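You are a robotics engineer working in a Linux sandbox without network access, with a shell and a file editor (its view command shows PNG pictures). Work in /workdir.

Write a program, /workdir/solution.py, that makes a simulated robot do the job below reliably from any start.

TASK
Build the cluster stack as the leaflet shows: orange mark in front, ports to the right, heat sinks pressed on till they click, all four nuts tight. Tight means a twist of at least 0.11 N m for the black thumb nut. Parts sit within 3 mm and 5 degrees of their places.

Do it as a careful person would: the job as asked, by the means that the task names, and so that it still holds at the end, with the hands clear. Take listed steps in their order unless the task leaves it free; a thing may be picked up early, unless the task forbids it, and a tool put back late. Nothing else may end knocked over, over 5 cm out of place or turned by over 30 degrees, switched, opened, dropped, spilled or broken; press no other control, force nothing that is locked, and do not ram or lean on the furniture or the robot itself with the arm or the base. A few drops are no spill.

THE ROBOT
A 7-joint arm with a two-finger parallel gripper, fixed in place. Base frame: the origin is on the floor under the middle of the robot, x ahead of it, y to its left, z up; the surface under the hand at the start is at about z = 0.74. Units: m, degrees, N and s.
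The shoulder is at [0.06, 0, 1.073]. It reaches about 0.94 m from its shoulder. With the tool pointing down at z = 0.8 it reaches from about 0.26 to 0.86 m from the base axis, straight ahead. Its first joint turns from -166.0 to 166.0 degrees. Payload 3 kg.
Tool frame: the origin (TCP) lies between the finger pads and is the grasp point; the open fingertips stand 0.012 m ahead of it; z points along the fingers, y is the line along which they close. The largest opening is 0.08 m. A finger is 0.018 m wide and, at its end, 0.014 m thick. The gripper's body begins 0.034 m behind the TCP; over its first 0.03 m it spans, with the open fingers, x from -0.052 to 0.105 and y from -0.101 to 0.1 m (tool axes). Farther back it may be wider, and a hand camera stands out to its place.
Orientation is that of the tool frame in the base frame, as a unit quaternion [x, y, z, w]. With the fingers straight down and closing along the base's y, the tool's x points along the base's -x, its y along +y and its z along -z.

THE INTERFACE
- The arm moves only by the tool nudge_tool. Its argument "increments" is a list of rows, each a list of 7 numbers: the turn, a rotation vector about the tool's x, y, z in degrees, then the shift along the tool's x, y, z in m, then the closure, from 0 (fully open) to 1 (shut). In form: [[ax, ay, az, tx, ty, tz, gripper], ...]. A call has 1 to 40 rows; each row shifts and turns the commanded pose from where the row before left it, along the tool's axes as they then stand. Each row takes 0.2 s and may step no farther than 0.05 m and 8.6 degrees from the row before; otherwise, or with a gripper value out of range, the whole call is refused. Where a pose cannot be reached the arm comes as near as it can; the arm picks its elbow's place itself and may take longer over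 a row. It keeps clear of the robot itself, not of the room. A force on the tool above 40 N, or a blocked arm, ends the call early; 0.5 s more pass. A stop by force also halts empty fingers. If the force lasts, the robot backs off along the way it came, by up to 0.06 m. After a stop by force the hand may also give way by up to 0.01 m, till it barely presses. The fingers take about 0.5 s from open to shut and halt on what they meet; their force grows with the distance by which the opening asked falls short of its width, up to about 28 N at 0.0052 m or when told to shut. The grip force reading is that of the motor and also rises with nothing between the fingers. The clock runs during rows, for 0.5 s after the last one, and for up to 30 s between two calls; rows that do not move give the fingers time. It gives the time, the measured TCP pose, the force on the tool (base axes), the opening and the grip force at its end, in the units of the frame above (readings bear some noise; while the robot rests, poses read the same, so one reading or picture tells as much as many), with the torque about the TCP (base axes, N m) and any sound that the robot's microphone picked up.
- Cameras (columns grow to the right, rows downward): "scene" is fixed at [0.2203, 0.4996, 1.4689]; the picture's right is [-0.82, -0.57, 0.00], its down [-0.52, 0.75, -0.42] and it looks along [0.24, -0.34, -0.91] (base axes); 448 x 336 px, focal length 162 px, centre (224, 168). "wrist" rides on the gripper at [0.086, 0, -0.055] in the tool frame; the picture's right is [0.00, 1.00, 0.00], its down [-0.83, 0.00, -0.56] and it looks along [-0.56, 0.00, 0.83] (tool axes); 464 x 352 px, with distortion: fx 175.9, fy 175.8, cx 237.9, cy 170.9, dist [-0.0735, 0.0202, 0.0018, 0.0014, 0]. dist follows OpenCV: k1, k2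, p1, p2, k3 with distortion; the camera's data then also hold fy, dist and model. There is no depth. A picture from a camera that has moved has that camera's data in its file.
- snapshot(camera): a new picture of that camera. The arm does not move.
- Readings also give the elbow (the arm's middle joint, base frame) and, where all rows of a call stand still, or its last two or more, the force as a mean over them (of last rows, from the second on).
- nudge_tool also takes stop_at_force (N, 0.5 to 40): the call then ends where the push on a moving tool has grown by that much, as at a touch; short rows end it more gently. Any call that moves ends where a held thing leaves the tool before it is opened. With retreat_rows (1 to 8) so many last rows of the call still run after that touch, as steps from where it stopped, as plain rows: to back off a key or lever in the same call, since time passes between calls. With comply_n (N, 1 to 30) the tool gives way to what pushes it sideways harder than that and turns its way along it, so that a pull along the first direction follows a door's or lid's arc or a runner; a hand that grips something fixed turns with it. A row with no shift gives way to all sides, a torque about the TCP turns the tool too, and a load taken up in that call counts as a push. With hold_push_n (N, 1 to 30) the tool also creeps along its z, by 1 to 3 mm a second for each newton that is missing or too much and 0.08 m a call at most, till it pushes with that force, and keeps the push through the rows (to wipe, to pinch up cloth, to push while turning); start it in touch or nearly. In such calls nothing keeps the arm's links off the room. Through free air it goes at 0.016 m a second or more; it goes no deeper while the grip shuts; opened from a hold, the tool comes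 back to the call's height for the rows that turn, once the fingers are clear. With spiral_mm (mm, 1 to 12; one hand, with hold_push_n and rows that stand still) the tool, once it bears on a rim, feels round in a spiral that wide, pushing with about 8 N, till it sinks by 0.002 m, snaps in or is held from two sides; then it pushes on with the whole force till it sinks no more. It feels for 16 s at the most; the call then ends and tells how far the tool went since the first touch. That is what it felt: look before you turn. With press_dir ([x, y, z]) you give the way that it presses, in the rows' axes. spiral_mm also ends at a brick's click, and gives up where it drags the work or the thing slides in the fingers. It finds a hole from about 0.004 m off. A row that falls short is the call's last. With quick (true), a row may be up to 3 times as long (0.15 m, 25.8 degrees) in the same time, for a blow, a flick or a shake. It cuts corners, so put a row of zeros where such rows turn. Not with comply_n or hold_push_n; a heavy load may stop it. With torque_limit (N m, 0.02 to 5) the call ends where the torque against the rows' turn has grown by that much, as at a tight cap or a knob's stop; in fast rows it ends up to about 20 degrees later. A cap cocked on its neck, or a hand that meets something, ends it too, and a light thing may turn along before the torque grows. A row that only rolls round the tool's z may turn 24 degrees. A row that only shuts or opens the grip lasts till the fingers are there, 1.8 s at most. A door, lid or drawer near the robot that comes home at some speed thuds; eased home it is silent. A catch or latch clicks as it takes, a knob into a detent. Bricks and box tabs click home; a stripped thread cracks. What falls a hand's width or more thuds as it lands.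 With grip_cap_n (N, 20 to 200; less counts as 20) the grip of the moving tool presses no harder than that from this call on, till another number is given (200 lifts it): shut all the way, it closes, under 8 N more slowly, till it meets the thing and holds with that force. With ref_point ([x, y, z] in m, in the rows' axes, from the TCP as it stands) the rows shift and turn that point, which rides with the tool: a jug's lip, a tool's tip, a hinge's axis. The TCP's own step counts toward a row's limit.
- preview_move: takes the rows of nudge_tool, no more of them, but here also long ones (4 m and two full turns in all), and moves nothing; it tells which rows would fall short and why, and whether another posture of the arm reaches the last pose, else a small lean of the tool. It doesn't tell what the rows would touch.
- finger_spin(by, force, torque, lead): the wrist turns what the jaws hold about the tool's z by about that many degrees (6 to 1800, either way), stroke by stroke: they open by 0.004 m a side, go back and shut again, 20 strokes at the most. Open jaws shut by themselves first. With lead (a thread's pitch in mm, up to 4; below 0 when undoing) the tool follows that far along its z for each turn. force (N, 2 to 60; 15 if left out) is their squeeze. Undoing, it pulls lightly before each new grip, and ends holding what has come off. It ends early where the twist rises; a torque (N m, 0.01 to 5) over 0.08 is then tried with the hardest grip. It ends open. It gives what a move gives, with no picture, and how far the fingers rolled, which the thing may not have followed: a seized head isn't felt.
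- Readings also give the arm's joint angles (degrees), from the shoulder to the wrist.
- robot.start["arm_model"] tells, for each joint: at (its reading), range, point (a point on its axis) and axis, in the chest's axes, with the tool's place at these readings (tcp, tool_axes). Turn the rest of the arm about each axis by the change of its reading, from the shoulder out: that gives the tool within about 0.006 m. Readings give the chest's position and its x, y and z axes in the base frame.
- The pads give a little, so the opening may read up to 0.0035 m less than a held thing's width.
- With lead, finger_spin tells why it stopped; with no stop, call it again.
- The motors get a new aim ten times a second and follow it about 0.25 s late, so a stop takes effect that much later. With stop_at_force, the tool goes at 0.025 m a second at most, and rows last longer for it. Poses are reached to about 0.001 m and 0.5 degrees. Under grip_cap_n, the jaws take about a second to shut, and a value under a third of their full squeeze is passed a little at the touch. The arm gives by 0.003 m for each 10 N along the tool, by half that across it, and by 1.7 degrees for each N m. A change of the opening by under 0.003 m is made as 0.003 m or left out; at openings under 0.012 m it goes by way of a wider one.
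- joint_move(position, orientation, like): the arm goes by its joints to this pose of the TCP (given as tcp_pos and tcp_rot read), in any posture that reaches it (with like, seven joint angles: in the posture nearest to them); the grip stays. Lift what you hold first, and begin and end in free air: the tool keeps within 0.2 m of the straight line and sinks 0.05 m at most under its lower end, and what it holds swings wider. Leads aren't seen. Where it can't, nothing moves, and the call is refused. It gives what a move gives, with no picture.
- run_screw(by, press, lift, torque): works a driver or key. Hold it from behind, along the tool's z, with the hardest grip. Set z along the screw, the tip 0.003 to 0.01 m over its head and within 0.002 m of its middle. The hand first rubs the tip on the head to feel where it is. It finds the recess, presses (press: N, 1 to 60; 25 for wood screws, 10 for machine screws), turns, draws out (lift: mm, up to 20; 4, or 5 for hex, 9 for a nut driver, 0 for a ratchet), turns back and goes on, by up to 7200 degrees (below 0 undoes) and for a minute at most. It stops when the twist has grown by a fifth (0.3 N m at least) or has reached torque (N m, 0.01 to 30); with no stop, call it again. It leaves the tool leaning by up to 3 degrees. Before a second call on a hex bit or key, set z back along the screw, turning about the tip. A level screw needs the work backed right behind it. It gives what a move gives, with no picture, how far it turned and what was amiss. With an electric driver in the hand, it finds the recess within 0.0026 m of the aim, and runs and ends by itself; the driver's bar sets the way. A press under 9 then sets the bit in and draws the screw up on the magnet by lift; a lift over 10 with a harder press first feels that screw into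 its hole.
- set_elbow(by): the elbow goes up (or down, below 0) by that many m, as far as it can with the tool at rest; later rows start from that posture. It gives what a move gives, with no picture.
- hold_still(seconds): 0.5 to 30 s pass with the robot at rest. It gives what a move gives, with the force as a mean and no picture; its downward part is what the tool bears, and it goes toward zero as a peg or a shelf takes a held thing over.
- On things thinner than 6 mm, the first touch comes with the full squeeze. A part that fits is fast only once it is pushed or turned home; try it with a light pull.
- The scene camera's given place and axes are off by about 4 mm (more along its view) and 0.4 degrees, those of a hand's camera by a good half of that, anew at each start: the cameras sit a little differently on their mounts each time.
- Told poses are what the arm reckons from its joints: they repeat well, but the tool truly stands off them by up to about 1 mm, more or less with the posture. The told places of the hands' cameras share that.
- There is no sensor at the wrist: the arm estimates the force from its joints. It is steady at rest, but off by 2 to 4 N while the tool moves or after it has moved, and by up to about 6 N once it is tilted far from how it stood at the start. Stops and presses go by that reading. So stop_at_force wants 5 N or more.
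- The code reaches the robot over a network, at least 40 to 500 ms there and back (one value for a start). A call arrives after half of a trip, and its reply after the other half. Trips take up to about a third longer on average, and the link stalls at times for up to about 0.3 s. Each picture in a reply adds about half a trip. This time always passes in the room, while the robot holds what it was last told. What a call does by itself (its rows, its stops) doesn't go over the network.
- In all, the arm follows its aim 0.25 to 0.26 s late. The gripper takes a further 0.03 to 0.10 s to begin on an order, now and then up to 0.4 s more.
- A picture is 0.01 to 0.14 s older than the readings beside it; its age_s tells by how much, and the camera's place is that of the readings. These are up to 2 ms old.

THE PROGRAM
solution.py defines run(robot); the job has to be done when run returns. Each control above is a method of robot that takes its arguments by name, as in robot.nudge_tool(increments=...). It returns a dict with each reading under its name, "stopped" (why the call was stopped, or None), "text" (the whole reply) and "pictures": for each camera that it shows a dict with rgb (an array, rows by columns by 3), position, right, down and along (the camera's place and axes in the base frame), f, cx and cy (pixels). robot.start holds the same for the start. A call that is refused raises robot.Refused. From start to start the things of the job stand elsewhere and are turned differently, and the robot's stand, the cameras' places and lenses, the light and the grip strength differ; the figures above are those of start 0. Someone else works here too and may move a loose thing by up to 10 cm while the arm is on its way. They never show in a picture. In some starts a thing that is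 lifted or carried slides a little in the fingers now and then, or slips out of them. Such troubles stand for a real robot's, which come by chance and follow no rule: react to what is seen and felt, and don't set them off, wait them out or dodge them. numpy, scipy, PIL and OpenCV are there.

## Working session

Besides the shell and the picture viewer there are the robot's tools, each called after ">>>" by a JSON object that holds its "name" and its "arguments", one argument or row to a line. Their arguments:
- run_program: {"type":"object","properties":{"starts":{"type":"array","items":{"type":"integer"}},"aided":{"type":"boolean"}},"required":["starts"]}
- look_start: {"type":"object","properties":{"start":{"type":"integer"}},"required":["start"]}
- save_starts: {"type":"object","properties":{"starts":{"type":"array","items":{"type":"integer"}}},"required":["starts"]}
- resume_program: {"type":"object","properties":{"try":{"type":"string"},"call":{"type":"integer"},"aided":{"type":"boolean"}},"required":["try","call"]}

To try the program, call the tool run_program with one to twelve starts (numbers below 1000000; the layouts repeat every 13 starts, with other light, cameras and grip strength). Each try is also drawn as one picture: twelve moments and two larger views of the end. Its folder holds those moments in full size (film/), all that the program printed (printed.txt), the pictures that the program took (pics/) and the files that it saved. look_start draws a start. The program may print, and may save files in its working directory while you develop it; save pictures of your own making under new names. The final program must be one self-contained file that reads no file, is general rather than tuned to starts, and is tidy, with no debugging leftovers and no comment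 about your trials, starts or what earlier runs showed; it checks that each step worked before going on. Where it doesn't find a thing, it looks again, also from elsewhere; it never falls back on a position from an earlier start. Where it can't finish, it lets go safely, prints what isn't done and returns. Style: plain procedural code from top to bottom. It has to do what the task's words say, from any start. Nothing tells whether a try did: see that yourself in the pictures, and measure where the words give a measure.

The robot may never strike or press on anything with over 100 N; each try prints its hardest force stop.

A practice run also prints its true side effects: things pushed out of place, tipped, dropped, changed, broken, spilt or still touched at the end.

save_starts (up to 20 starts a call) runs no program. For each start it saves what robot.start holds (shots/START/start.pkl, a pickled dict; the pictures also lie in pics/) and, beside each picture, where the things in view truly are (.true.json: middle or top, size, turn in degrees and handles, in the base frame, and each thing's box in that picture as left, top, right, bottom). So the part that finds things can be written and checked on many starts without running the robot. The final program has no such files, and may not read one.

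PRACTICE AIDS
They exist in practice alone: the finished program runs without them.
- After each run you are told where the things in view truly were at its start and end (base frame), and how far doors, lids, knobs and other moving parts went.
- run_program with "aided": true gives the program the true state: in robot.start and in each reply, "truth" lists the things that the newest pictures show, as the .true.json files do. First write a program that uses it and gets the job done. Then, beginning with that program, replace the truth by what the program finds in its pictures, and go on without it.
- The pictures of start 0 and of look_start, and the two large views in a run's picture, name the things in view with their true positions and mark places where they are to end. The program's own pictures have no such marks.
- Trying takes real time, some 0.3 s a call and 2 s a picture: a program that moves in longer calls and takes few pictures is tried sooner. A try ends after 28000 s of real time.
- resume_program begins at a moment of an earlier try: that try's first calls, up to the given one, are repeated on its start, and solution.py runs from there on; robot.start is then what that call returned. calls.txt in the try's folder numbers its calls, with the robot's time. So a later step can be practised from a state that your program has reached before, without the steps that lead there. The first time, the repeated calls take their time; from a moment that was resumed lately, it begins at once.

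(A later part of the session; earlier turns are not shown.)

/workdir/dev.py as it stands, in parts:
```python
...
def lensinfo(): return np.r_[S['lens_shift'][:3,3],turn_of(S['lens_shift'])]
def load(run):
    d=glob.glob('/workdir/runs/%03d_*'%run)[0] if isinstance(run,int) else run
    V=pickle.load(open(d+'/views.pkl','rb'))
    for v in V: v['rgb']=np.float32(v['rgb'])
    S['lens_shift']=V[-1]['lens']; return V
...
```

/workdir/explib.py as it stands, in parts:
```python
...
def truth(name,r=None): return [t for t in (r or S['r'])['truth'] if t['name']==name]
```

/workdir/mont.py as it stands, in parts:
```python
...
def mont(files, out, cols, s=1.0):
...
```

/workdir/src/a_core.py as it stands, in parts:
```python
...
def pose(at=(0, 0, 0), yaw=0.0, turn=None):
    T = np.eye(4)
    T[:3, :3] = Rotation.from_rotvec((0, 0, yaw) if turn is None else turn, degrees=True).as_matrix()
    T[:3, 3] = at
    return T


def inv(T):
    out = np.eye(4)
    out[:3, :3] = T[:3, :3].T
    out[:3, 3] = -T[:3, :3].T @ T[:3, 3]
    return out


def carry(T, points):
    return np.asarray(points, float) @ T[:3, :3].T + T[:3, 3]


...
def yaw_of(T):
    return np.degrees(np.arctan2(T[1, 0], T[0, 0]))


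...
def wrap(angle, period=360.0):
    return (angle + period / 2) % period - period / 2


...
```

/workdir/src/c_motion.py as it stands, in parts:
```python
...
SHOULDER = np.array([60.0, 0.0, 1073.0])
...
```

>>> {"name": "run_program", "arguments": {
  "starts": [13,14,15,16,17,18,19,20,21,22,23,24],
  "aided": true
}}

```text
start 13: the program ran to its end; ended at 56 s after 47 calls; force stops 0; side effects: none; picture: runs/021_start13/film.png
truly, at the start (base frame, m): cluster base middle [0.344, 0.427, 0.781], turned 120.0 degrees; green node board middle [0.473, 0.31, 0.749], turned -74.0 degrees; white spacer middle [0.293, 0.634, 0.751], turned 78.0 degrees; white spacer middle [0.168, 0.523, 0.751], turned 51.0 degrees; white spacer middle [0.391, 0.565, 0.751], turned 43.0 degrees; white spacer middle [0.262, 0.742, 0.751], turned -74.0 degrees; blue node board middle [0.481, 0.644, 0.765], turned 133.0 degrees; white spacer middle [0.22, 0.511, 0.751], turned -76.0 degrees; white spacer middle [0.186, 0.586, 0.751], turned 39.0 degrees; white spacer middle [0.245, 0.665, 0.751], turned -21.0 degrees; white spacer middle [0.469, 0.522, 0.751], turned -88.0 degrees; vented cover middle [0.572, 0.569, 0.758], turned -45.0 degrees; clip-on heat sink middle [0.526, 0.398, 0.747], turned -125.0 degrees; clip-on heat sink middle [0.627, 0.423, 0.747], turned 119.0 degrees; black thumb nut middle [0.516, 0.475, 0.745], turned 66.0 degrees; black thumb nut middle [0.569, 0.371, 0.745], turned -71.0 degrees
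truly, at the end (base frame, m): cluster base middle [0.344, 0.427, 0.781], turned 120.0 degrees; green node board middle [0.473, 0.31, 0.749], turned -74.0 degrees; white spacer middle [0.293, 0.634, 0.751], turned 78.0 degrees; white spacer middle [0.168, 0.523, 0.751], turned 51.0 degrees; white spacer middle [0.391, 0.565, 0.751], turned 43.0 degrees; white spacer middle [0.262, 0.742, 0.751], turned -74.0 degrees; blue node board middle [0.481, 0.644, 0.765], turned 133.0 degrees; white spacer middle [0.22, 0.511, 0.751], turned -76.0 degrees; white spacer middle [0.186, 0.586, 0.751], turned 39.0 degrees; white spacer middle [0.245, 0.665, 0.751], turned -21.0 degrees; white spacer middle [0.469, 0.522, 0.751], turned -88.0 degrees; vented cover middle [0.572, 0.569, 0.758], turned -45.0 degrees; clip-on heat sink middle [0.526, 0.398, 0.747], turned -125.0 degrees; clip-on heat sink middle [0.627, 0.423, 0.747], turned 119.0 degrees; black thumb nut middle [0.516, 0.475, 0.745], turned 66.0 degrees; black thumb nut middle [0.569, 0.371, 0.745], turned -71.0 degrees
truly, parts that move: kitchen scale tare button slides from 0 (shut) to 2 (open) mm: -0 at the start, -0 to -0 on the way, -0 at the end; charger lid turns from 0 (shut) to 110 (open) degrees: -0 at the start, -0 to -0 on the way, -0 at the end

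start 14: the program ran to its end; ended at 59 s after 47 calls; force stops 0; side effects: none; picture: runs/021_start14/film.png
truly, at the start (base frame, m): cluster base middle [0.425, 0.535, 0.781], turned 131.0 degrees; green node board middle [0.605, 0.424, 0.764], turned 73.0 degrees; white spacer middle [0.358, 0.453, 0.751], turned -173.0 degrees; blue node board middle [0.239, 0.761, 0.749], turned 45.0 degrees; vented cover middle [0.524, 0.575, 0.758], turned -41.0 degrees; clip-on heat sink middle [0.559, 0.395, 0.747], turned 96.0 degrees; clip-on heat sink middle [0.617, 0.36, 0.747], turned 155.0 degrees; black thumb nut middle [0.393, 0.424, 0.745], turned -21.0 degrees; black thumb nut middle [0.358, 0.35, 0.745], turned -55.0 degrees; black thumb nut middle [0.398, 0.305, 0.745], turned 82.0 degrees; black thumb nut middle [0.494, 0.282, 0.745], turned -52.0 degrees
truly, at the end (base frame, m): cluster base middle [0.425, 0.535, 0.781], turned 131.0 degrees; green node board middle [0.605, 0.424, 0.764], turned 73.0 degrees; white spacer middle [0.256, 0.684, 0.751], turned 19.0 degrees; white spacer middle [0.225, 0.624, 0.751], turned -88.0 degrees; white spacer middle [0.186, 0.534, 0.751], turned 63.0 degrees; white spacer middle [0.358, 0.453, 0.751], turned -173.0 degrees; blue node board middle [0.239, 0.761, 0.749], turned 45.0 degrees; white spacer middle [0.108, 0.627, 0.751], turned 49.0 degrees; white spacer middle [0.218, 0.468, 0.751], turned 161.0 degrees; white spacer middle [0.288, 0.499, 0.751], turned 4.0 degrees; white spacer middle [0.258, 0.574, 0.751], turned -49.0 degrees; vented cover middle [0.524, 0.575, 0.758], turned -41.0 degrees; clip-on heat sink middle [0.559, 0.395, 0.747], turned 96.0 degrees; clip-on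 heat sink middle [0.617, 0.36, 0.747], turned 155.0 degrees; black thumb nut middle [0.393, 0.424, 0.745], turned -21.0 degrees; black thumb nut middle [0.358, 0.35, 0.745], turned -55.0 degrees
truly, parts that move: kitchen scale tare button slides from 0 (shut) to 2 (open) mm: -0 at the start, -0 to -0 on the way, -0 at the end; charger lid turns from 0 (shut) to 110 (open) degrees: -0 at the start, -0 to -0 on the way, -0 at the end

start 15: the program ran to its end; ended at 67 s after 47 calls; force stops 0; side effects: none; picture: runs/021_start15/film.png
truly, at the start (base frame, m): cluster base middle [0.369, 0.493, 0.781], turned -133.0 degrees; green node board middle [0.552, 0.361, 0.749], turned 76.0 degrees; white spacer middle [0.217, 0.724, 0.751], turned 63.0 degrees; white spacer middle [0.343, 0.664, 0.751], turned 111.0 degrees; white spacer middle [0.602, 0.5, 0.751], turned -52.0 degrees; blue node board middle [0.238, 0.57, 0.749], turned 114.0 degrees; white spacer middle [0.373, 0.698, 0.751], turned -64.0 degrees; white spacer middle [0.503, 0.511, 0.751], turned -157.0 degrees; white spacer middle [0.477, 0.464, 0.751], turned -100.0 degrees; white spacer middle [0.469, 0.601, 0.751], turned -9.0 degrees; vented cover middle [0.505, 0.663, 0.758], turned -44.0 degrees; clip-on heat sink middle [0.534, 0.482, 0.747], turned -57.0 degrees; clip-on heat sink middle [0.646, 0.459, 0.747], turned -75.0 degrees; black thumb nut middle [0.429, 0.57, 0.745], turned -23.0 degrees; black thumb nut middle [0.417, 0.355, 0.745], turned -25.0 degrees; black thumb nut middle [0.411, 0.427, 0.745], turned -43.0 degrees
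truly, at the end (base frame, m): cluster base middle [0.369, 0.493, 0.781], turned -133.0 degrees; green node board middle [0.552, 0.361, 0.749], turned 76.0 degrees; white spacer middle [0.217, 0.724, 0.751], turned 63.0 degrees; white spacer middle [0.145, 0.669, 0.751], turned -139.0 degrees; white spacer middle [0.343, 0.664, 0.751], turned 111.0 degrees; white spacer middle [0.602, 0.5, 0.751], turned -52.0 degrees; blue node board middle [0.238, 0.57, 0.749], turned 114.0 degrees; white spacer middle [0.373, 0.698, 0.751], turned -64.0 degrees; white spacer middle [0.503, 0.511, 0.751], turned -157.0 degrees; white spacer middle [0.477, 0.464, 0.751], turned -100.0 degrees; white spacer middle [0.469, 0.601, 0.751], turned -9.0 degrees; vented cover middle [0.505, 0.663, 0.758], turned -44.0 degrees; clip-on heat sink middle [0.534, 0.482, 0.747], turned -57.0 degrees; clip-on heat sink middle [0.646, 0.459, 0.747], turned -75.0 degrees; black thumb nut middle [0.429, 0.57, 0.745], turned -23.0 degrees; black thumb nut middle [0.417, 0.355, 0.745], turned -25.0 degrees
truly, parts that move: charger lid turns from 0 (shut) to 110 (open) degrees: -0 at the start, -0 to -0 on the way, -0 at the end; kitchen scale tare button slides from 0 (shut) to 2 (open) mm: -0 at the start, -0 to -0 on the way, -0 at the end

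start 16: the program ran to its end; ended at 68 s after 47 calls; force stops 0; side effects: none; picture: runs/021_start16/film.png
truly, at the start (base frame, m): cluster base middle [0.726, 0.013, 0.781], turned 78.0 degrees; green node board middle [0.882, -0.201, 0.757], turned -74.0 degrees; white spacer middle [0.621, 0.233, 0.751], turned 29.0 degrees; white spacer middle [0.576, 0.048, 0.751], turned 153.0 degrees; white spacer middle [0.652, 0.255, 0.751], turned -105.0 degrees; white spacer middle [0.652, -0.096, 0.751], turned 60.0 degrees; blue node board middle [0.741, -0.166, 0.749], turned -113.0 degrees; white spacer middle [0.864, 0.216, 0.751], turned 139.0 degrees; white spacer middle [0.62, -0.11, 0.751], turned -155.0 degrees; white spacer middle [0.841, 0.183, 0.751], turned -75.0 degrees; white spacer middle [0.665, 0.15, 0.751], turned 107.0 degrees; vented cover middle [0.894, -0.045, 0.758], turned -79.0 degrees; clip-on heat sink middle [0.796, -0.113, 0.747], turned -120.0 degrees; clip-on heat sink middle [0.852, -0.249, 0.747], turned 103.0 degrees; black thumb nut middle [0.636, -0.033, 0.745], turned -93.0 degrees; black thumb nut middle [0.704, -0.134, 0.745], turned -15.0 degrees
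truly, at the end (base frame, m): cluster base middle [0.726, 0.013, 0.781], turned 78.0 degrees; green node board middle [0.882, -0.201, 0.757], turned -74.0 degrees; white spacer middle [0.621, 0.233, 0.751], turned 29.0 degrees; white spacer middle [0.576, 0.048, 0.751], turned 153.0 degrees; white spacer middle [0.652, 0.255, 0.751], turned -105.0 degrees; white spacer middle [0.652, -0.096, 0.751], turned 60.0 degrees; blue node board middle [0.741, -0.166, 0.749], turned -113.0 degrees; white spacer middle [0.864, 0.216, 0.751], turned 139.0 degrees; white spacer middle [0.62, -0.11, 0.751], turned -155.0 degrees; white spacer middle [0.841, 0.183, 0.751], turned -75.0 degrees; white spacer middle [0.665, 0.15, 0.751], turned 107.0 degrees; vented cover middle [0.894, -0.045, 0.758], turned -79.0 degrees; clip-on heat sink middle [0.796, -0.113, 0.747], turned -120.0 degrees; clip-on heat sink middle [0.852, -0.249, 0.747], turned 103.0 degrees; black thumb nut middle [0.636, -0.033, 0.745], turned -93.0 degrees; black thumb nut middle [0.704, -0.134, 0.745], turned -15.0 degrees

start 17: the program ran to its end; ended at 77 s after 47 calls; force stops 0; side effects: none; picture: runs/021_start17/film.png
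truly, at the start (base frame, m): cluster base middle [0.663, 0.104, 0.781], turned -100.0 degrees; green node board middle [0.709, -0.189, 0.749], turned 173.0 degrees; white spacer middle [0.746, 0.152, 0.751], turned -53.0 degrees; white spacer middle [0.671, 0.212, 0.751], turned 170.0 degrees; white spacer middle [0.777, 0.024, 0.751], turned 135.0 degrees; white spacer middle [0.783, -0.053, 0.751], turned 106.0 degrees; blue node board middle [0.921, -0.096, 0.768], turned 65.0 degrees; white spacer middle [0.779, 0.12, 0.751], turned 172.0 degrees; white spacer middle [0.789, 0.16, 0.751], turned -28.0 degrees; white spacer middle [0.747, 0.255, 0.751], turned 152.0 degrees; vented cover middle [0.907, 0.013, 0.758], turned -81.0 degrees; clip-on heat sink middle [0.826, -0.041, 0.747], turned -165.0 degrees; clip-on heat sink middle [0.814, -0.18, 0.747], turned -127.0 degrees; black thumb nut middle [0.619, -0.004, 0.745], turned 109.0 degrees; black thumb nut middle [0.709, -0.008, 0.745], turned -72.0 degrees; black thumb nut middle [0.634, -0.06, 0.745], turned -112.0 degrees
truly, at the end (base frame, m): cluster base middle [0.663, 0.104, 0.781], turned -100.0 degrees; green node board middle [0.709, -0.189, 0.749], turned 173.0 degrees; white spacer middle [0.746, 0.152, 0.751], turned -53.0 degrees; white spacer middle [0.671, 0.212, 0.751], turned 170.0 degrees; white spacer middle [0.777, 0.024, 0.751], turned 135.0 degrees; white spacer middle [0.783, -0.053, 0.751], turned 106.0 degrees; blue node board middle [0.921, -0.096, 0.768], turned 65.0 degrees; white spacer middle [0.798, 0.078, 0.751], turned -179.0 degrees; white spacer middle [0.779, 0.12, 0.751], turned 172.0 degrees; white spacer middle [0.789, 0.16, 0.751], turned -28.0 degrees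; white spacer middle [0.747, 0.255, 0.751], turned 152.0 degrees; vented cover middle [0.907, 0.013, 0.758], turned -81.0 degrees; clip-on heat sink middle [0.826, -0.041, 0.747], turned -165.0 degrees; clip-on heat sink middle [0.814, -0.18, 0.747], turned -127.0 degrees; black thumb nut middle [0.619, -0.004, 0.745], turned 109.0 degrees; black thumb nut middle [0.709, -0.008, 0.745], turned -72.0 degrees

start 18: the program ran to its end; ended at 64 s after 47 calls; force stops 0; side effects: none; picture: runs/021_start18/film.png
truly, at the start (base frame, m): cluster base middle [0.667, 0.281, 0.781], turned 37.0 degrees; green node board middle [0.757, 0.132, 0.755], turned 38.0 degrees; white spacer middle [0.468, 0.517, 0.751], turned -49.0 degrees; white spacer middle [0.347, 0.424, 0.751], turned 99.0 degrees; white spacer middle [0.459, 0.327, 0.751], turned 4.0 degrees; white spacer middle [0.586, 0.398, 0.751], turned -152.0 degrees; blue node board middle [0.725, 0.453, 0.765], turned -50.0 degrees; white spacer middle [0.596, 0.214, 0.751], turned -4.0 degrees; white spacer middle [0.536, 0.485, 0.751], turned 145.0 degrees; white spacer middle [0.474, 0.405, 0.751], turned -1.0 degrees; white spacer middle [0.583, 0.331, 0.751], turned 39.0 degrees; vented cover middle [0.808, 0.355, 0.758], turned -50.0 degrees; clip-on heat sink middle [0.755, 0.24, 0.747], turned -34.0 degrees; clip-on heat sink middle [0.852, 0.216, 0.747], turned -72.0 degrees; black thumb nut middle [0.681, 0.176, 0.745], turned -45.0 degrees; black thumb nut middle [0.612, 0.171, 0.745], turned -25.0 degrees
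truly, at the end (base frame, m): cluster base middle [0.667, 0.281, 0.781], turned 37.0 degrees; green node board middle [0.757, 0.132, 0.755], turned 38.0 degrees; white spacer middle [0.468, 0.517, 0.751], turned -49.0 degrees; white spacer middle [0.347, 0.424, 0.751], turned 99.0 degrees; white spacer middle [0.459, 0.327, 0.751], turned 4.0 degrees; white spacer middle [0.586, 0.398, 0.751], turned -152.0 degrees; blue node board middle [0.725, 0.453, 0.765], turned -50.0 degrees; white spacer middle [0.596, 0.214, 0.751], turned -4.0 degrees; white spacer middle [0.536, 0.485, 0.751], turned 145.0 degrees; white spacer middle [0.474, 0.405, 0.751], turned -1.0 degrees; white spacer middle [0.583, 0.331, 0.751], turned 39.0 degrees; vented cover middle [0.808, 0.355, 0.758], turned -50.0 degrees; clip-on heat sink middle [0.755, 0.24, 0.747], turned -34.0 degrees; clip-on heat sink middle [0.852, 0.216, 0.747], turned -72.0 degrees; black thumb nut middle [0.681, 0.176, 0.745], turned -45.0 degrees; black thumb nut middle [0.612, 0.171, 0.745], turned -25.0 degrees
truly, parts that move: kitchen scale tare button slides from 0 (shut) to 2 (open) mm: -0 at the start, -0 to -0 on the way, -0 at the end

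start 19: the program ran to its end; ended at 68 s after 47 calls; force stops 0; side effects: none; picture: runs/021_start19/film.png
truly, at the start (base frame, m): cluster base middle [0.397, 0.406, 0.781], turned 151.0 degrees; green node board middle [0.614, 0.415, 0.758], turned 87.0 degrees; white spacer middle [0.516, 0.482, 0.751], turned -162.0 degrees; blue node board middle [0.35, 0.627, 0.765], turned -142.0 degrees; vented cover middle [0.454, 0.618, 0.758], turned 1.0 degrees; clip-on heat sink middle [0.599, 0.552, 0.747], turned 11.0 degrees; clip-on heat sink middle [0.67, 0.537, 0.747], turned -147.0 degrees; black thumb nut middle [0.598, 0.483, 0.745], turned 19.0 degrees; black thumb nut middle [0.681, 0.392, 0.745], turned -25.0 degrees; black thumb nut middle [0.735, 0.481, 0.745], turned -29.0 degrees
truly, at the end (base frame, m): cluster base middle [0.397, 0.406, 0.781], turned 151.0 degrees; green node board middle [0.614, 0.415, 0.758], turned 87.0 degrees; white spacer middle [0.516, 0.482, 0.751], turned -162.0 degrees; white spacer middle [0.279, 0.332, 0.751], turned -114.0 degrees; white spacer middle [0.206, 0.605, 0.751], turned 36.0 degrees; white spacer middle [0.403, 0.502, 0.751], turned -138.0 degrees; blue node board middle [0.35, 0.627, 0.765], turned -142.0 degrees; white spacer middle [0.453, 0.546, 0.751], turned 121.0 degrees; white spacer middle [0.407, 0.537, 0.751], turned -27.0 degrees; white spacer middle [0.311, 0.504, 0.751], turned -77.0 degrees; white spacer middle [0.525, 0.57, 0.751], turned -52.0 degrees; vented cover middle [0.454, 0.618, 0.758], turned 1.0 degrees; clip-on heat sink middle [0.599, 0.552, 0.747], turned 11.0 degrees; clip-on heat sink middle [0.67, 0.537, 0.747], turned -147.0 degrees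; black thumb nut middle [0.598, 0.483, 0.745], turned 19.0 degrees; black thumb nut middle [0.681, 0.392, 0.745], turned -25.0 degrees

start 20: the program ran to its end; ended at 57 s after 47 calls; force stops 0; side effects: none; picture: runs/021_start20/film.png
truly, at the start (base frame, m): cluster base middle [0.415, 0.299, 0.781], turned 132.0 degrees; green node board middle [0.678, 0.279, 0.763], turned 31.0 degrees; white spacer middle [0.358, 0.441, 0.751], turned -74.0 degrees; white spacer middle [0.541, 0.476, 0.751], turned 17.0 degrees; white spacer middle [0.604, 0.402, 0.751], turned 32.0 degrees; white spacer middle [0.486, 0.441, 0.751], turned -68.0 degrees; blue node board middle [0.758, 0.398, 0.76], turned 126.0 degrees; white spacer middle [0.496, 0.503, 0.751], turned 6.0 degrees; white spacer middle [0.676, 0.509, 0.751], turned 11.0 degrees; white spacer middle [0.47, 0.374, 0.751], turned -25.0 degrees; vented cover middle [0.598, 0.508, 0.758], turned -41.0 degrees; clip-on heat sink middle [0.721, 0.248, 0.747], turned -36.0 degrees; black thumb nut middle [0.567, 0.31, 0.745], turned -59.0 degrees; black thumb nut middle [0.527, 0.206, 0.745], turned -35.0 degrees; black thumb nut middle [0.604, 0.135, 0.745], turned -72.0 degrees; black thumb nut middle [0.562, 0.181, 0.745], turned -48.0 degrees
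truly, at the end (base frame, m): cluster base middle [0.415, 0.299, 0.781], turned 132.0 degrees; green node board middle [0.678, 0.279, 0.763], turned 31.0 degrees; white spacer middle [0.358, 0.441, 0.751], turned -74.0 degrees; white spacer middle [0.541, 0.476, 0.751], turned 17.0 degrees; white spacer middle [0.604, 0.402, 0.751], turned 32.0 degrees; white spacer middle [0.486, 0.441, 0.751], turned -68.0 degrees; blue node board middle [0.758, 0.398, 0.76], turned 126.0 degrees; white spacer middle [0.496, 0.503, 0.751], turned 6.0 degrees; white spacer middle [0.676, 0.509, 0.751], turned 11.0 degrees; white spacer middle [0.239, 0.525, 0.751], turned 110.0 degrees; white spacer middle [0.47, 0.374, 0.751], turned -25.0 degrees; vented cover middle [0.598, 0.508, 0.758], turned -41.0 degrees; clip-on heat sink middle [0.664, 0.289, 0.747], turned -36.0 degrees; clip-on heat sink middle [0.721, 0.248, 0.747], turned -36.0 degrees; black thumb nut middle [0.567, 0.31, 0.745], turned -59.0 degrees; black thumb nut middle [0.527, 0.206, 0.745], turned -35.0 degrees
truly, parts that move: kitchen scale tare button slides from 0 (shut) to 2 (open) mm: -0 at the start, -0 to -0 on the way, -0 at the end

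start 21: the program ran to its end; ended at 71 s after 47 calls; force stops 0; side effects: none; picture: runs/021_start21/film.png
truly, at the start (base frame, m): cluster base middle [0.493, 0.3, 0.781], turned -33.0 degrees; green node board middle [0.768, 0.222, 0.749], turned -125.0 degrees; white spacer middle [0.462, 0.208, 0.751], turned 154.0 degrees; white spacer middle [0.448, 0.421, 0.751], turned 164.0 degrees; white spacer middle [0.402, 0.371, 0.751], turned 146.0 degrees; blue node board middle [0.461, 0.573, 0.749], turned -121.0 degrees; white spacer middle [0.355, 0.524, 0.751], turned -116.0 degrees; white spacer middle [0.549, 0.548, 0.751], turned 104.0 degrees; white spacer middle [0.36, 0.425, 0.751], turned 50.0 degrees; vented cover middle [0.626, 0.407, 0.758], turned -45.0 degrees; clip-on heat sink middle [0.695, 0.189, 0.747], turned -59.0 degrees; black thumb nut middle [0.555, 0.135, 0.745], turned -105.0 degrees; black thumb nut middle [0.582, 0.102, 0.745], turned -33.0 degrees; grey tray middle [0.244, 0.64, 0.752], turned -45.0 degrees
truly, at the end (base frame, m): cluster base middle [0.493, 0.3, 0.781], turned -33.0 degrees; green node board middle [0.768, 0.222, 0.749], turned -125.0 degrees; white spacer middle [0.622, 0.152, 0.751], turned 108.0 degrees; white spacer middle [0.462, 0.208, 0.751], turned 154.0 degrees; white spacer middle [0.448, 0.421, 0.751], turned 164.0 degrees; white spacer middle [0.402, 0.371, 0.751], turned 146.0 degrees; blue node board middle [0.461, 0.573, 0.749], turned -121.0 degrees; white spacer middle [0.355, 0.524, 0.751], turned -116.0 degrees; white spacer middle [0.549, 0.548, 0.751], turned 104.0 degrees; white spacer middle [0.533, 0.168, 0.751], turned -174.0 degrees; white spacer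 middle [0.36, 0.425, 0.751], turned 50.0 degrees; vented cover middle [0.626, 0.407, 0.758], turned -45.0 degrees; clip-on heat sink middle [0.619, 0.236, 0.747], turned -36.0 degrees; clip-on heat sink middle [0.695, 0.189, 0.747], turned -59.0 degrees; black thumb nut middle [0.555, 0.135, 0.745], turned -105.0 degrees; black thumb nut middle [0.653, 0.209, 0.745], turned 86.0 degrees
truly, parts that move: kitchen scale tare button slides from 0 (shut) to 2 (open) mm: -0 at the start, -0 to -0 on the way, -0 at the end

start 22: the program ran to its end; ended at 81 s after 47 calls; force stops 0; side effects: none; picture: runs/021_start22/film.png
truly, at the start (base frame, m): cluster base middle [0.438, 0.512, 0.781], turned -115.0 degrees; green node board middle [0.6, 0.327, 0.754], turned 79.0 degrees; white spacer middle [0.354, 0.576, 0.751], turned -13.0 degrees; white spacer middle [0.282, 0.704, 0.751], turned -72.0 degrees; white spacer middle [0.3, 0.543, 0.751], turned 76.0 degrees; white spacer middle [0.636, 0.604, 0.751], turned 157.0 degrees; blue node board middle [0.446, 0.712, 0.765], turned -48.0 degrees; white spacer middle [0.509, 0.732, 0.751], turned 144.0 degrees; white spacer middle [0.559, 0.507, 0.751], turned 159.0 degrees; vented cover middle [0.533, 0.617, 0.758], turned -48.0 degrees; clip-on heat sink middle [0.543, 0.43, 0.747], turned -56.0 degrees; clip-on heat sink middle [0.637, 0.413, 0.747], turned -177.0 degrees; black thumb nut middle [0.457, 0.361, 0.745], turned -28.0 degrees; black thumb nut middle [0.494, 0.381, 0.745], turned -57.0 degrees; black thumb nut middle [0.465, 0.314, 0.745], turned -27.0 degrees; black thumb nut middle [0.581, 0.279, 0.746], turned -67.0 degrees
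truly, at the end (base frame, m): cluster base middle [0.438, 0.512, 0.781], turned -115.0 degrees; green node board middle [0.6, 0.327, 0.754], turned 79.0 degrees; white spacer middle [0.354, 0.576, 0.751], turned -13.0 degrees; white spacer middle [0.282, 0.704, 0.751], turned -72.0 degrees; white spacer middle [0.3, 0.543, 0.751], turned 76.0 degrees; white spacer middle [0.636, 0.604, 0.751], turned 157.0 degrees; blue node board middle [0.446, 0.712, 0.765], turned -48.0 degrees; white spacer middle [0.222, 0.647, 0.751], turned 75.0 degrees; white spacer middle [0.509, 0.732, 0.751], turned 144.0 degrees; white spacer middle [0.559, 0.507, 0.751], turned 159.0 degrees; white spacer middle [0.25, 0.732, 0.751], turned 89.0 degrees; vented cover middle [0.533, 0.617, 0.758], turned -48.0 degrees; clip-on heat sink middle [0.543, 0.43, 0.747], turned -56.0 degrees; clip-on heat sink middle [0.637, 0.413, 0.747], turned -177.0 degrees; black thumb nut middle [0.457, 0.361, 0.745], turned -28.0 degrees; black thumb nut middle [0.494, 0.381, 0.745], turned -57.0 degrees
truly, parts that move: charger lid turns from 0 (shut) to 110 (open) degrees: -0 at the start, -0 to -0 on the way, -0 at the end; kitchen scale tare button slides from 0 (shut) to 2 (open) mm: -0 at the start, -0 to -0 on the way, -0 at the end

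start 23: the program ran to its end; ended at 75 s after 47 calls; force stops 0; side effects: none; picture: runs/021_start23/film.png
truly, at the start (base frame, m): cluster base middle [0.37, 0.413, 0.781], turned 107.0 degrees; green node board middle [0.706, 0.617, 0.757], turned -129.0 degrees; white spacer middle [0.563, 0.511, 0.751], turned -61.0 degrees; blue node board middle [0.268, 0.641, 0.762], turned 147.0 degrees; vented cover middle [0.442, 0.636, 0.758], turned 3.0 degrees; clip-on heat sink middle [0.629, 0.488, 0.747], turned 29.0 degrees; clip-on heat sink middle [0.675, 0.569, 0.747], turned 14.0 degrees; black thumb nut middle [0.49, 0.458, 0.745], turned 37.0 degrees; black thumb nut middle [0.513, 0.362, 0.745], turned 34.0 degrees; black thumb nut middle [0.667, 0.371, 0.745], turned 22.0 degrees; black thumb nut middle [0.626, 0.409, 0.745], turned 12.0 degrees
truly, at the end (base frame, m): cluster base middle [0.37, 0.413, 0.781], turned 107.0 degrees; green node board middle [0.706, 0.617, 0.757], turned -129.0 degrees; white spacer middle [0.361, 0.56, 0.751], turned -97.0 degrees; white spacer middle [0.279, 0.487, 0.751], turned 156.0 degrees; white spacer middle [0.563, 0.511, 0.751], turned -61.0 degrees; white spacer middle [0.176, 0.453, 0.751], turned -149.0 degrees; blue node board middle [0.268, 0.641, 0.762], turned 147.0 degrees; white spacer middle [0.27, 0.357, 0.751], turned 152.0 degrees; white spacer middle [0.262, 0.563, 0.751], turned 15.0 degrees; white spacer middle [0.203, 0.485, 0.751], turned -170.0 degrees; white spacer middle [0.482, 0.574, 0.751], turned 85.0 degrees; vented cover middle [0.442, 0.636, 0.758], turned 3.0 degrees; clip-on heat sink middle [0.629, 0.488, 0.747], turned 29.0 degrees; clip-on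 heat sink middle [0.675, 0.569, 0.747], turned 14.0 degrees; black thumb nut middle [0.49, 0.458, 0.745], turned 37.0 degrees; black thumb nut middle [0.513, 0.362, 0.745], turned 34.0 degrees

start 24: the program ran to its end; ended at 63 s after 47 calls; force stops 0; side effects: none; picture: runs/021_start24/film.png
truly, at the start (base frame, m): cluster base middle [0.404, 0.556, 0.781], turned -47.0 degrees; green node board middle [0.636, 0.4, 0.76], turned -146.0 degrees; white spacer middle [0.356, 0.706, 0.751], turned -115.0 degrees; white spacer middle [0.436, 0.426, 0.751], turned -59.0 degrees; white spacer middle [0.368, 0.413, 0.751], turned -174.0 degrees; white spacer middle [0.505, 0.559, 0.751], turned -92.0 degrees; blue node board middle [0.275, 0.592, 0.749], turned -135.0 degrees; white spacer middle [0.485, 0.472, 0.751], turned 120.0 degrees; white spacer middle [0.19, 0.62, 0.751], turned 154.0 degrees; white spacer middle [0.373, 0.473, 0.751], turned 78.0 degrees; white spacer middle [0.131, 0.656, 0.751], turned 78.0 degrees; vented cover middle [0.531, 0.675, 0.758], turned -39.0 degrees; clip-on heat sink middle [0.487, 0.608, 0.747], turned -15.0 degrees; clip-on heat sink middle [0.614, 0.423, 0.747], turned -76.0 degrees; black thumb nut middle [0.554, 0.466, 0.745], turned -13.0 degrees; black thumb nut middle [0.406, 0.384, 0.745], turned -81.0 degrees
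truly, at the end (base frame, m): cluster base middle [0.404, 0.556, 0.781], turned -47.0 degrees; green node board middle [0.636, 0.4, 0.76], turned -146.0 degrees; white spacer middle [0.356, 0.706, 0.751], turned -115.0 degrees; white spacer middle [0.436, 0.426, 0.751], turned -59.0 degrees; white spacer middle [0.368, 0.413, 0.751], turned -174.0 degrees; white spacer middle [0.505, 0.559, 0.751], turned -92.0 degrees; blue node board middle [0.275, 0.592, 0.749], turned -135.0 degrees; white spacer middle [0.485, 0.472, 0.751], turned 120.0 degrees; white spacer middle [0.19, 0.62, 0.751], turned 154.0 degrees; white spacer middle [0.373, 0.473, 0.751], turned 78.0 degrees; white spacer middle [0.131, 0.656, 0.751], turned 78.0 degrees; vented cover middle [0.531, 0.675, 0.758], turned -39.0 degrees; clip-on heat sink middle [0.487, 0.608, 0.747], turned -15.0 degrees; clip-on heat sink middle [0.614, 0.423, 0.747], turned -76.0 degrees; black thumb nut middle [0.554, 0.466, 0.745], turned -13.0 degrees; black thumb nut middle [0.406, 0.384, 0.745], turned -81.0 degrees
truly, parts that move: charger lid turns from 0 (shut) to 110 (open) degrees: -0 at the start, -0 to -0 on the way, -0 at the end; kitchen scale tare button slides from 0 (shut) to 2 (open) mm: -0 at the start, -0 to -0 on the way, -0 at the end
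```

>>> {"name": "run_program", "arguments": {
  "starts": [25],
  "aided": true
}}

```text
start 25: the program ran to its end; ended at 72 s after 47 calls; force stops 0; side effects: none; picture: runs/022_start25/film.png
truly, at the start (base frame, m): cluster base middle [0.462, 0.484, 0.781], turned -63.0 degrees; green node board middle [0.684, 0.436, 0.769], turned 27.0 degrees; white spacer middle [0.322, 0.481, 0.751], turned -53.0 degrees; white spacer middle [0.32, 0.601, 0.751], turned -176.0 degrees; white spacer middle [0.388, 0.372, 0.751], turned 127.0 degrees; white spacer middle [0.242, 0.552, 0.751], turned 44.0 degrees; blue node board middle [0.34, 0.751, 0.752], turned -67.0 degrees; white spacer middle [0.316, 0.531, 0.751], turned 7.0 degrees; white spacer middle [0.305, 0.57, 0.751], turned 128.0 degrees; white spacer middle [0.358, 0.401, 0.751], turned 29.0 degrees; white spacer middle [0.279, 0.48, 0.751], turned -65.0 degrees; vented cover middle [0.506, 0.613, 0.758], turned -40.0 degrees; clip-on heat sink middle [0.539, 0.368, 0.747], turned -73.0 degrees; clip-on heat sink middle [0.675, 0.446, 0.747], turned -66.0 degrees; black thumb nut middle [0.561, 0.436, 0.745], turned 21.0 degrees; black thumb nut middle [0.487, 0.332, 0.745], turned 26.0 degrees
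truly, at the end (base frame, m): cluster base middle [0.462, 0.484, 0.781], turned -63.0 degrees; green node board middle [0.684, 0.436, 0.769], turned 27.0 degrees; white spacer middle [0.322, 0.481, 0.751], turned -53.0 degrees; white spacer middle [0.32, 0.601, 0.751], turned -176.0 degrees; white spacer middle [0.388, 0.372, 0.751], turned 127.0 degrees; white spacer middle [0.242, 0.552, 0.751], turned 44.0 degrees; blue node board middle [0.34, 0.751, 0.752], turned -67.0 degrees; white spacer middle [0.316, 0.531, 0.751], turned 7.0 degrees; white spacer middle [0.305, 0.57, 0.751], turned 128.0 degrees; white spacer middle [0.358, 0.401, 0.751], turned 29.0 degrees; white spacer middle [0.279, 0.48, 0.751], turned -65.0 degrees; vented cover middle [0.506, 0.613, 0.758], turned -40.0 degrees; clip-on heat sink middle [0.539, 0.368, 0.747], turned -73.0 degrees; clip-on heat sink middle [0.675, 0.446, 0.747], turned -66.0 degrees; black thumb nut middle [0.561, 0.436, 0.745], turned 21.0 degrees; black thumb nut middle [0.487, 0.332, 0.745], turned 26.0 degrees
truly, parts that move: kitchen scale tare button slides from 0 (shut) to 2 (open) mm: -0 at the start, -0 to -0 on the way, -0 at the end; charger lid turns from 0 (shut) to 110 (open) degrees: -0 at the start, -0 to -0 on the way, -0 at the end
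```

```bash
cd /workdir
cat >> dev.py <<'E'
def survey_data(L):
    d=glob.glob('/workdir/runs/02[12]_start%d'%(13+L))[0]; V=load(d); tr,B=pickle.load(open(d+'/truth.pkl','rb')); return V,tr,B
def bgr(v): return np.uint8(v['rgb'][:,:,::-1])
E
python3 - <<'E'
from dev import *
ims=[]
for L in range(13):
    V,tr,B=survey_data(L); M=[v for v in V if v['tag']=='mid']; ims.append(bgr(M[7])[:305])
    n=lambda k:sum(k in t['name'] for t in tr)
    c=[t for t in tr if 'cover' in t['name']][0]; C=pose(np.array(c['centre'])*1000,c['yaw'])
    if C[:3,1]@(C[:3,3]-SHOULDER)<0: C=C@pose(yaw=180)
    print(L,n('spacer'),n('nut'),n('sink'),'Bz %.1f'%B[2,3],lensinfo()[:3],[(t['name'][:12],carry(inv(C),np.array(t['centre'])*1000).round().astype(int).tolist(),int(wrap(t['yaw']-yaw_of(C),180))) for t in tr if any(k in t['name'] for k in('leaflet','rest','tray'))])
print([t for t in tr if any(k in t['name'] for k in('leaflet','rest','tray'))])
mont.mont(ims[:12],'v/a.png',4,1)
E
```

```text
0 8 4 2 Bz 739.9 [0.17 1.36 8.9 ] [('weighing tra', [701, -407, 7], -90), ('board rest', [0, 0, -10], 0), ('grey tray', [-482, -132, -6], 0)]
1 8 4 2 Bz 739.5 [-0.19  1.61 -2.12] [('weighing tra', [661, -424, 7], 86), ('board rest', [0, 0, -10], 0), ('grey tray', [-499, -67, -6], -4), ('cluster leaf', [-55, 180, 115], -11)]
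2 8 4 2 Bz 739.1 [1.47 0.31 1.28] [('weighing tra', [758, -389, 7], 89), ('board rest', [0, 0, -10], 0), ('grey tray', [-420, -94, -6], -1)]
3 8 4 2 Bz 739.6 [ 1.49  1.01 -2.83] [('board rest', [0, 0, -10], 0), ('grey tray', [-489, -26, -6], -11), ('cluster leaf', [-94, 222, 115], -15)]
4 8 3 2 Bz 740.1 [ 0.18  2.43 -1.4 ] [('grey tray', [-482, -57, -6], -9)]
5 8 4 2 Bz 741.3 [-1.3  -0.52  4.28] [('grey tray', [-490, -141, -6], 5), ('board rest', [0, 0, -10], 0), ('cluster leaf', [-33, 179, 115], 7)]
6 8 4 2 Bz 739.9 [ 0.78  0.19 -0.03] [('board rest', [0, 0, -10], 0), ('grey tray', [-436, -85, -6], -1)]
7 8 4 2 Bz 739.8 [ 0.94 -0.27  2.58] [('board rest', [0, 0, -10], 0), ('grey tray', [-400, -79, -6], -4)]
8 8 4 2 Bz 740.0 [-1.13 -0.78  4.22] [('grey tray', [-435, -105, -6], 0), ('board rest', [0, 0, -10], 0), ('cluster leaf', [-18, 198, 115], -9)]
9 8 4 2 Bz 740.1 [-1.92  1.12  3.92] [('weighing tra', [780, -323, 7], -87), ('board rest', [0, 0, -10], 0), ('grey tray', [-416, -110, -6], 3), ('cluster leaf', [47, 229, 115], 11)]
10 8 4 2 Bz 739.3 [-1.34 -0.5   0.47] [('board rest', [0, 0, -10], 0), ('grey tray', [-427, -89, -6], -3)]
11 8 4 2 Bz 740.5 [ 1.19  0.99 -1.87] [('weighing tra', [709, -480, 7], 84), ('board rest', [0, 0, -10], 0), ('grey tray', [-439, -83, -6], -6)]
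12 8 4 2 Bz 740.3 [-0.49 -0.1  -2.76] [('weighing tra', [741, -457, 7], 85), ('board rest', [0, 0, -10], 0), ('grey tray', [-413, -80, -6], -5), ('cluster leaf', [-36, 177, 115], -9)]
[{'name': 'weighing tray', 'centre': [0.78, -0.214, 0.765], 'size': [0.135, 0.095, 0.014], 'yaw': -135.0, 'tilt': 0, 'foot_top_z': [0.758, 0.772]}, {'name': 'board rest', 'centre': [0.506, 0.613, 0.748], 'size': [0.36, 0.036, 0.016], 'yaw': -40.0, 'tilt': 0, 'foot_top_z': [0.74, 0.756]}, {'name': 'grey tray', 'centre': [0.138, 0.817, 0.752], 'size': [0.215, 0.215, 0.024], 'yaw': -45.0, 'tilt': 0, 'foot_top_z': [0.74, 0.764]}, {'name': 'cluster leaflet', 'centre': [0.592, 0.772, 0.873], 'size': [0.42, 0.193, 0.265], 'yaw': -49.0, 'tilt': 0, 'foot_top_z': [0.74, 1.005]}]
```

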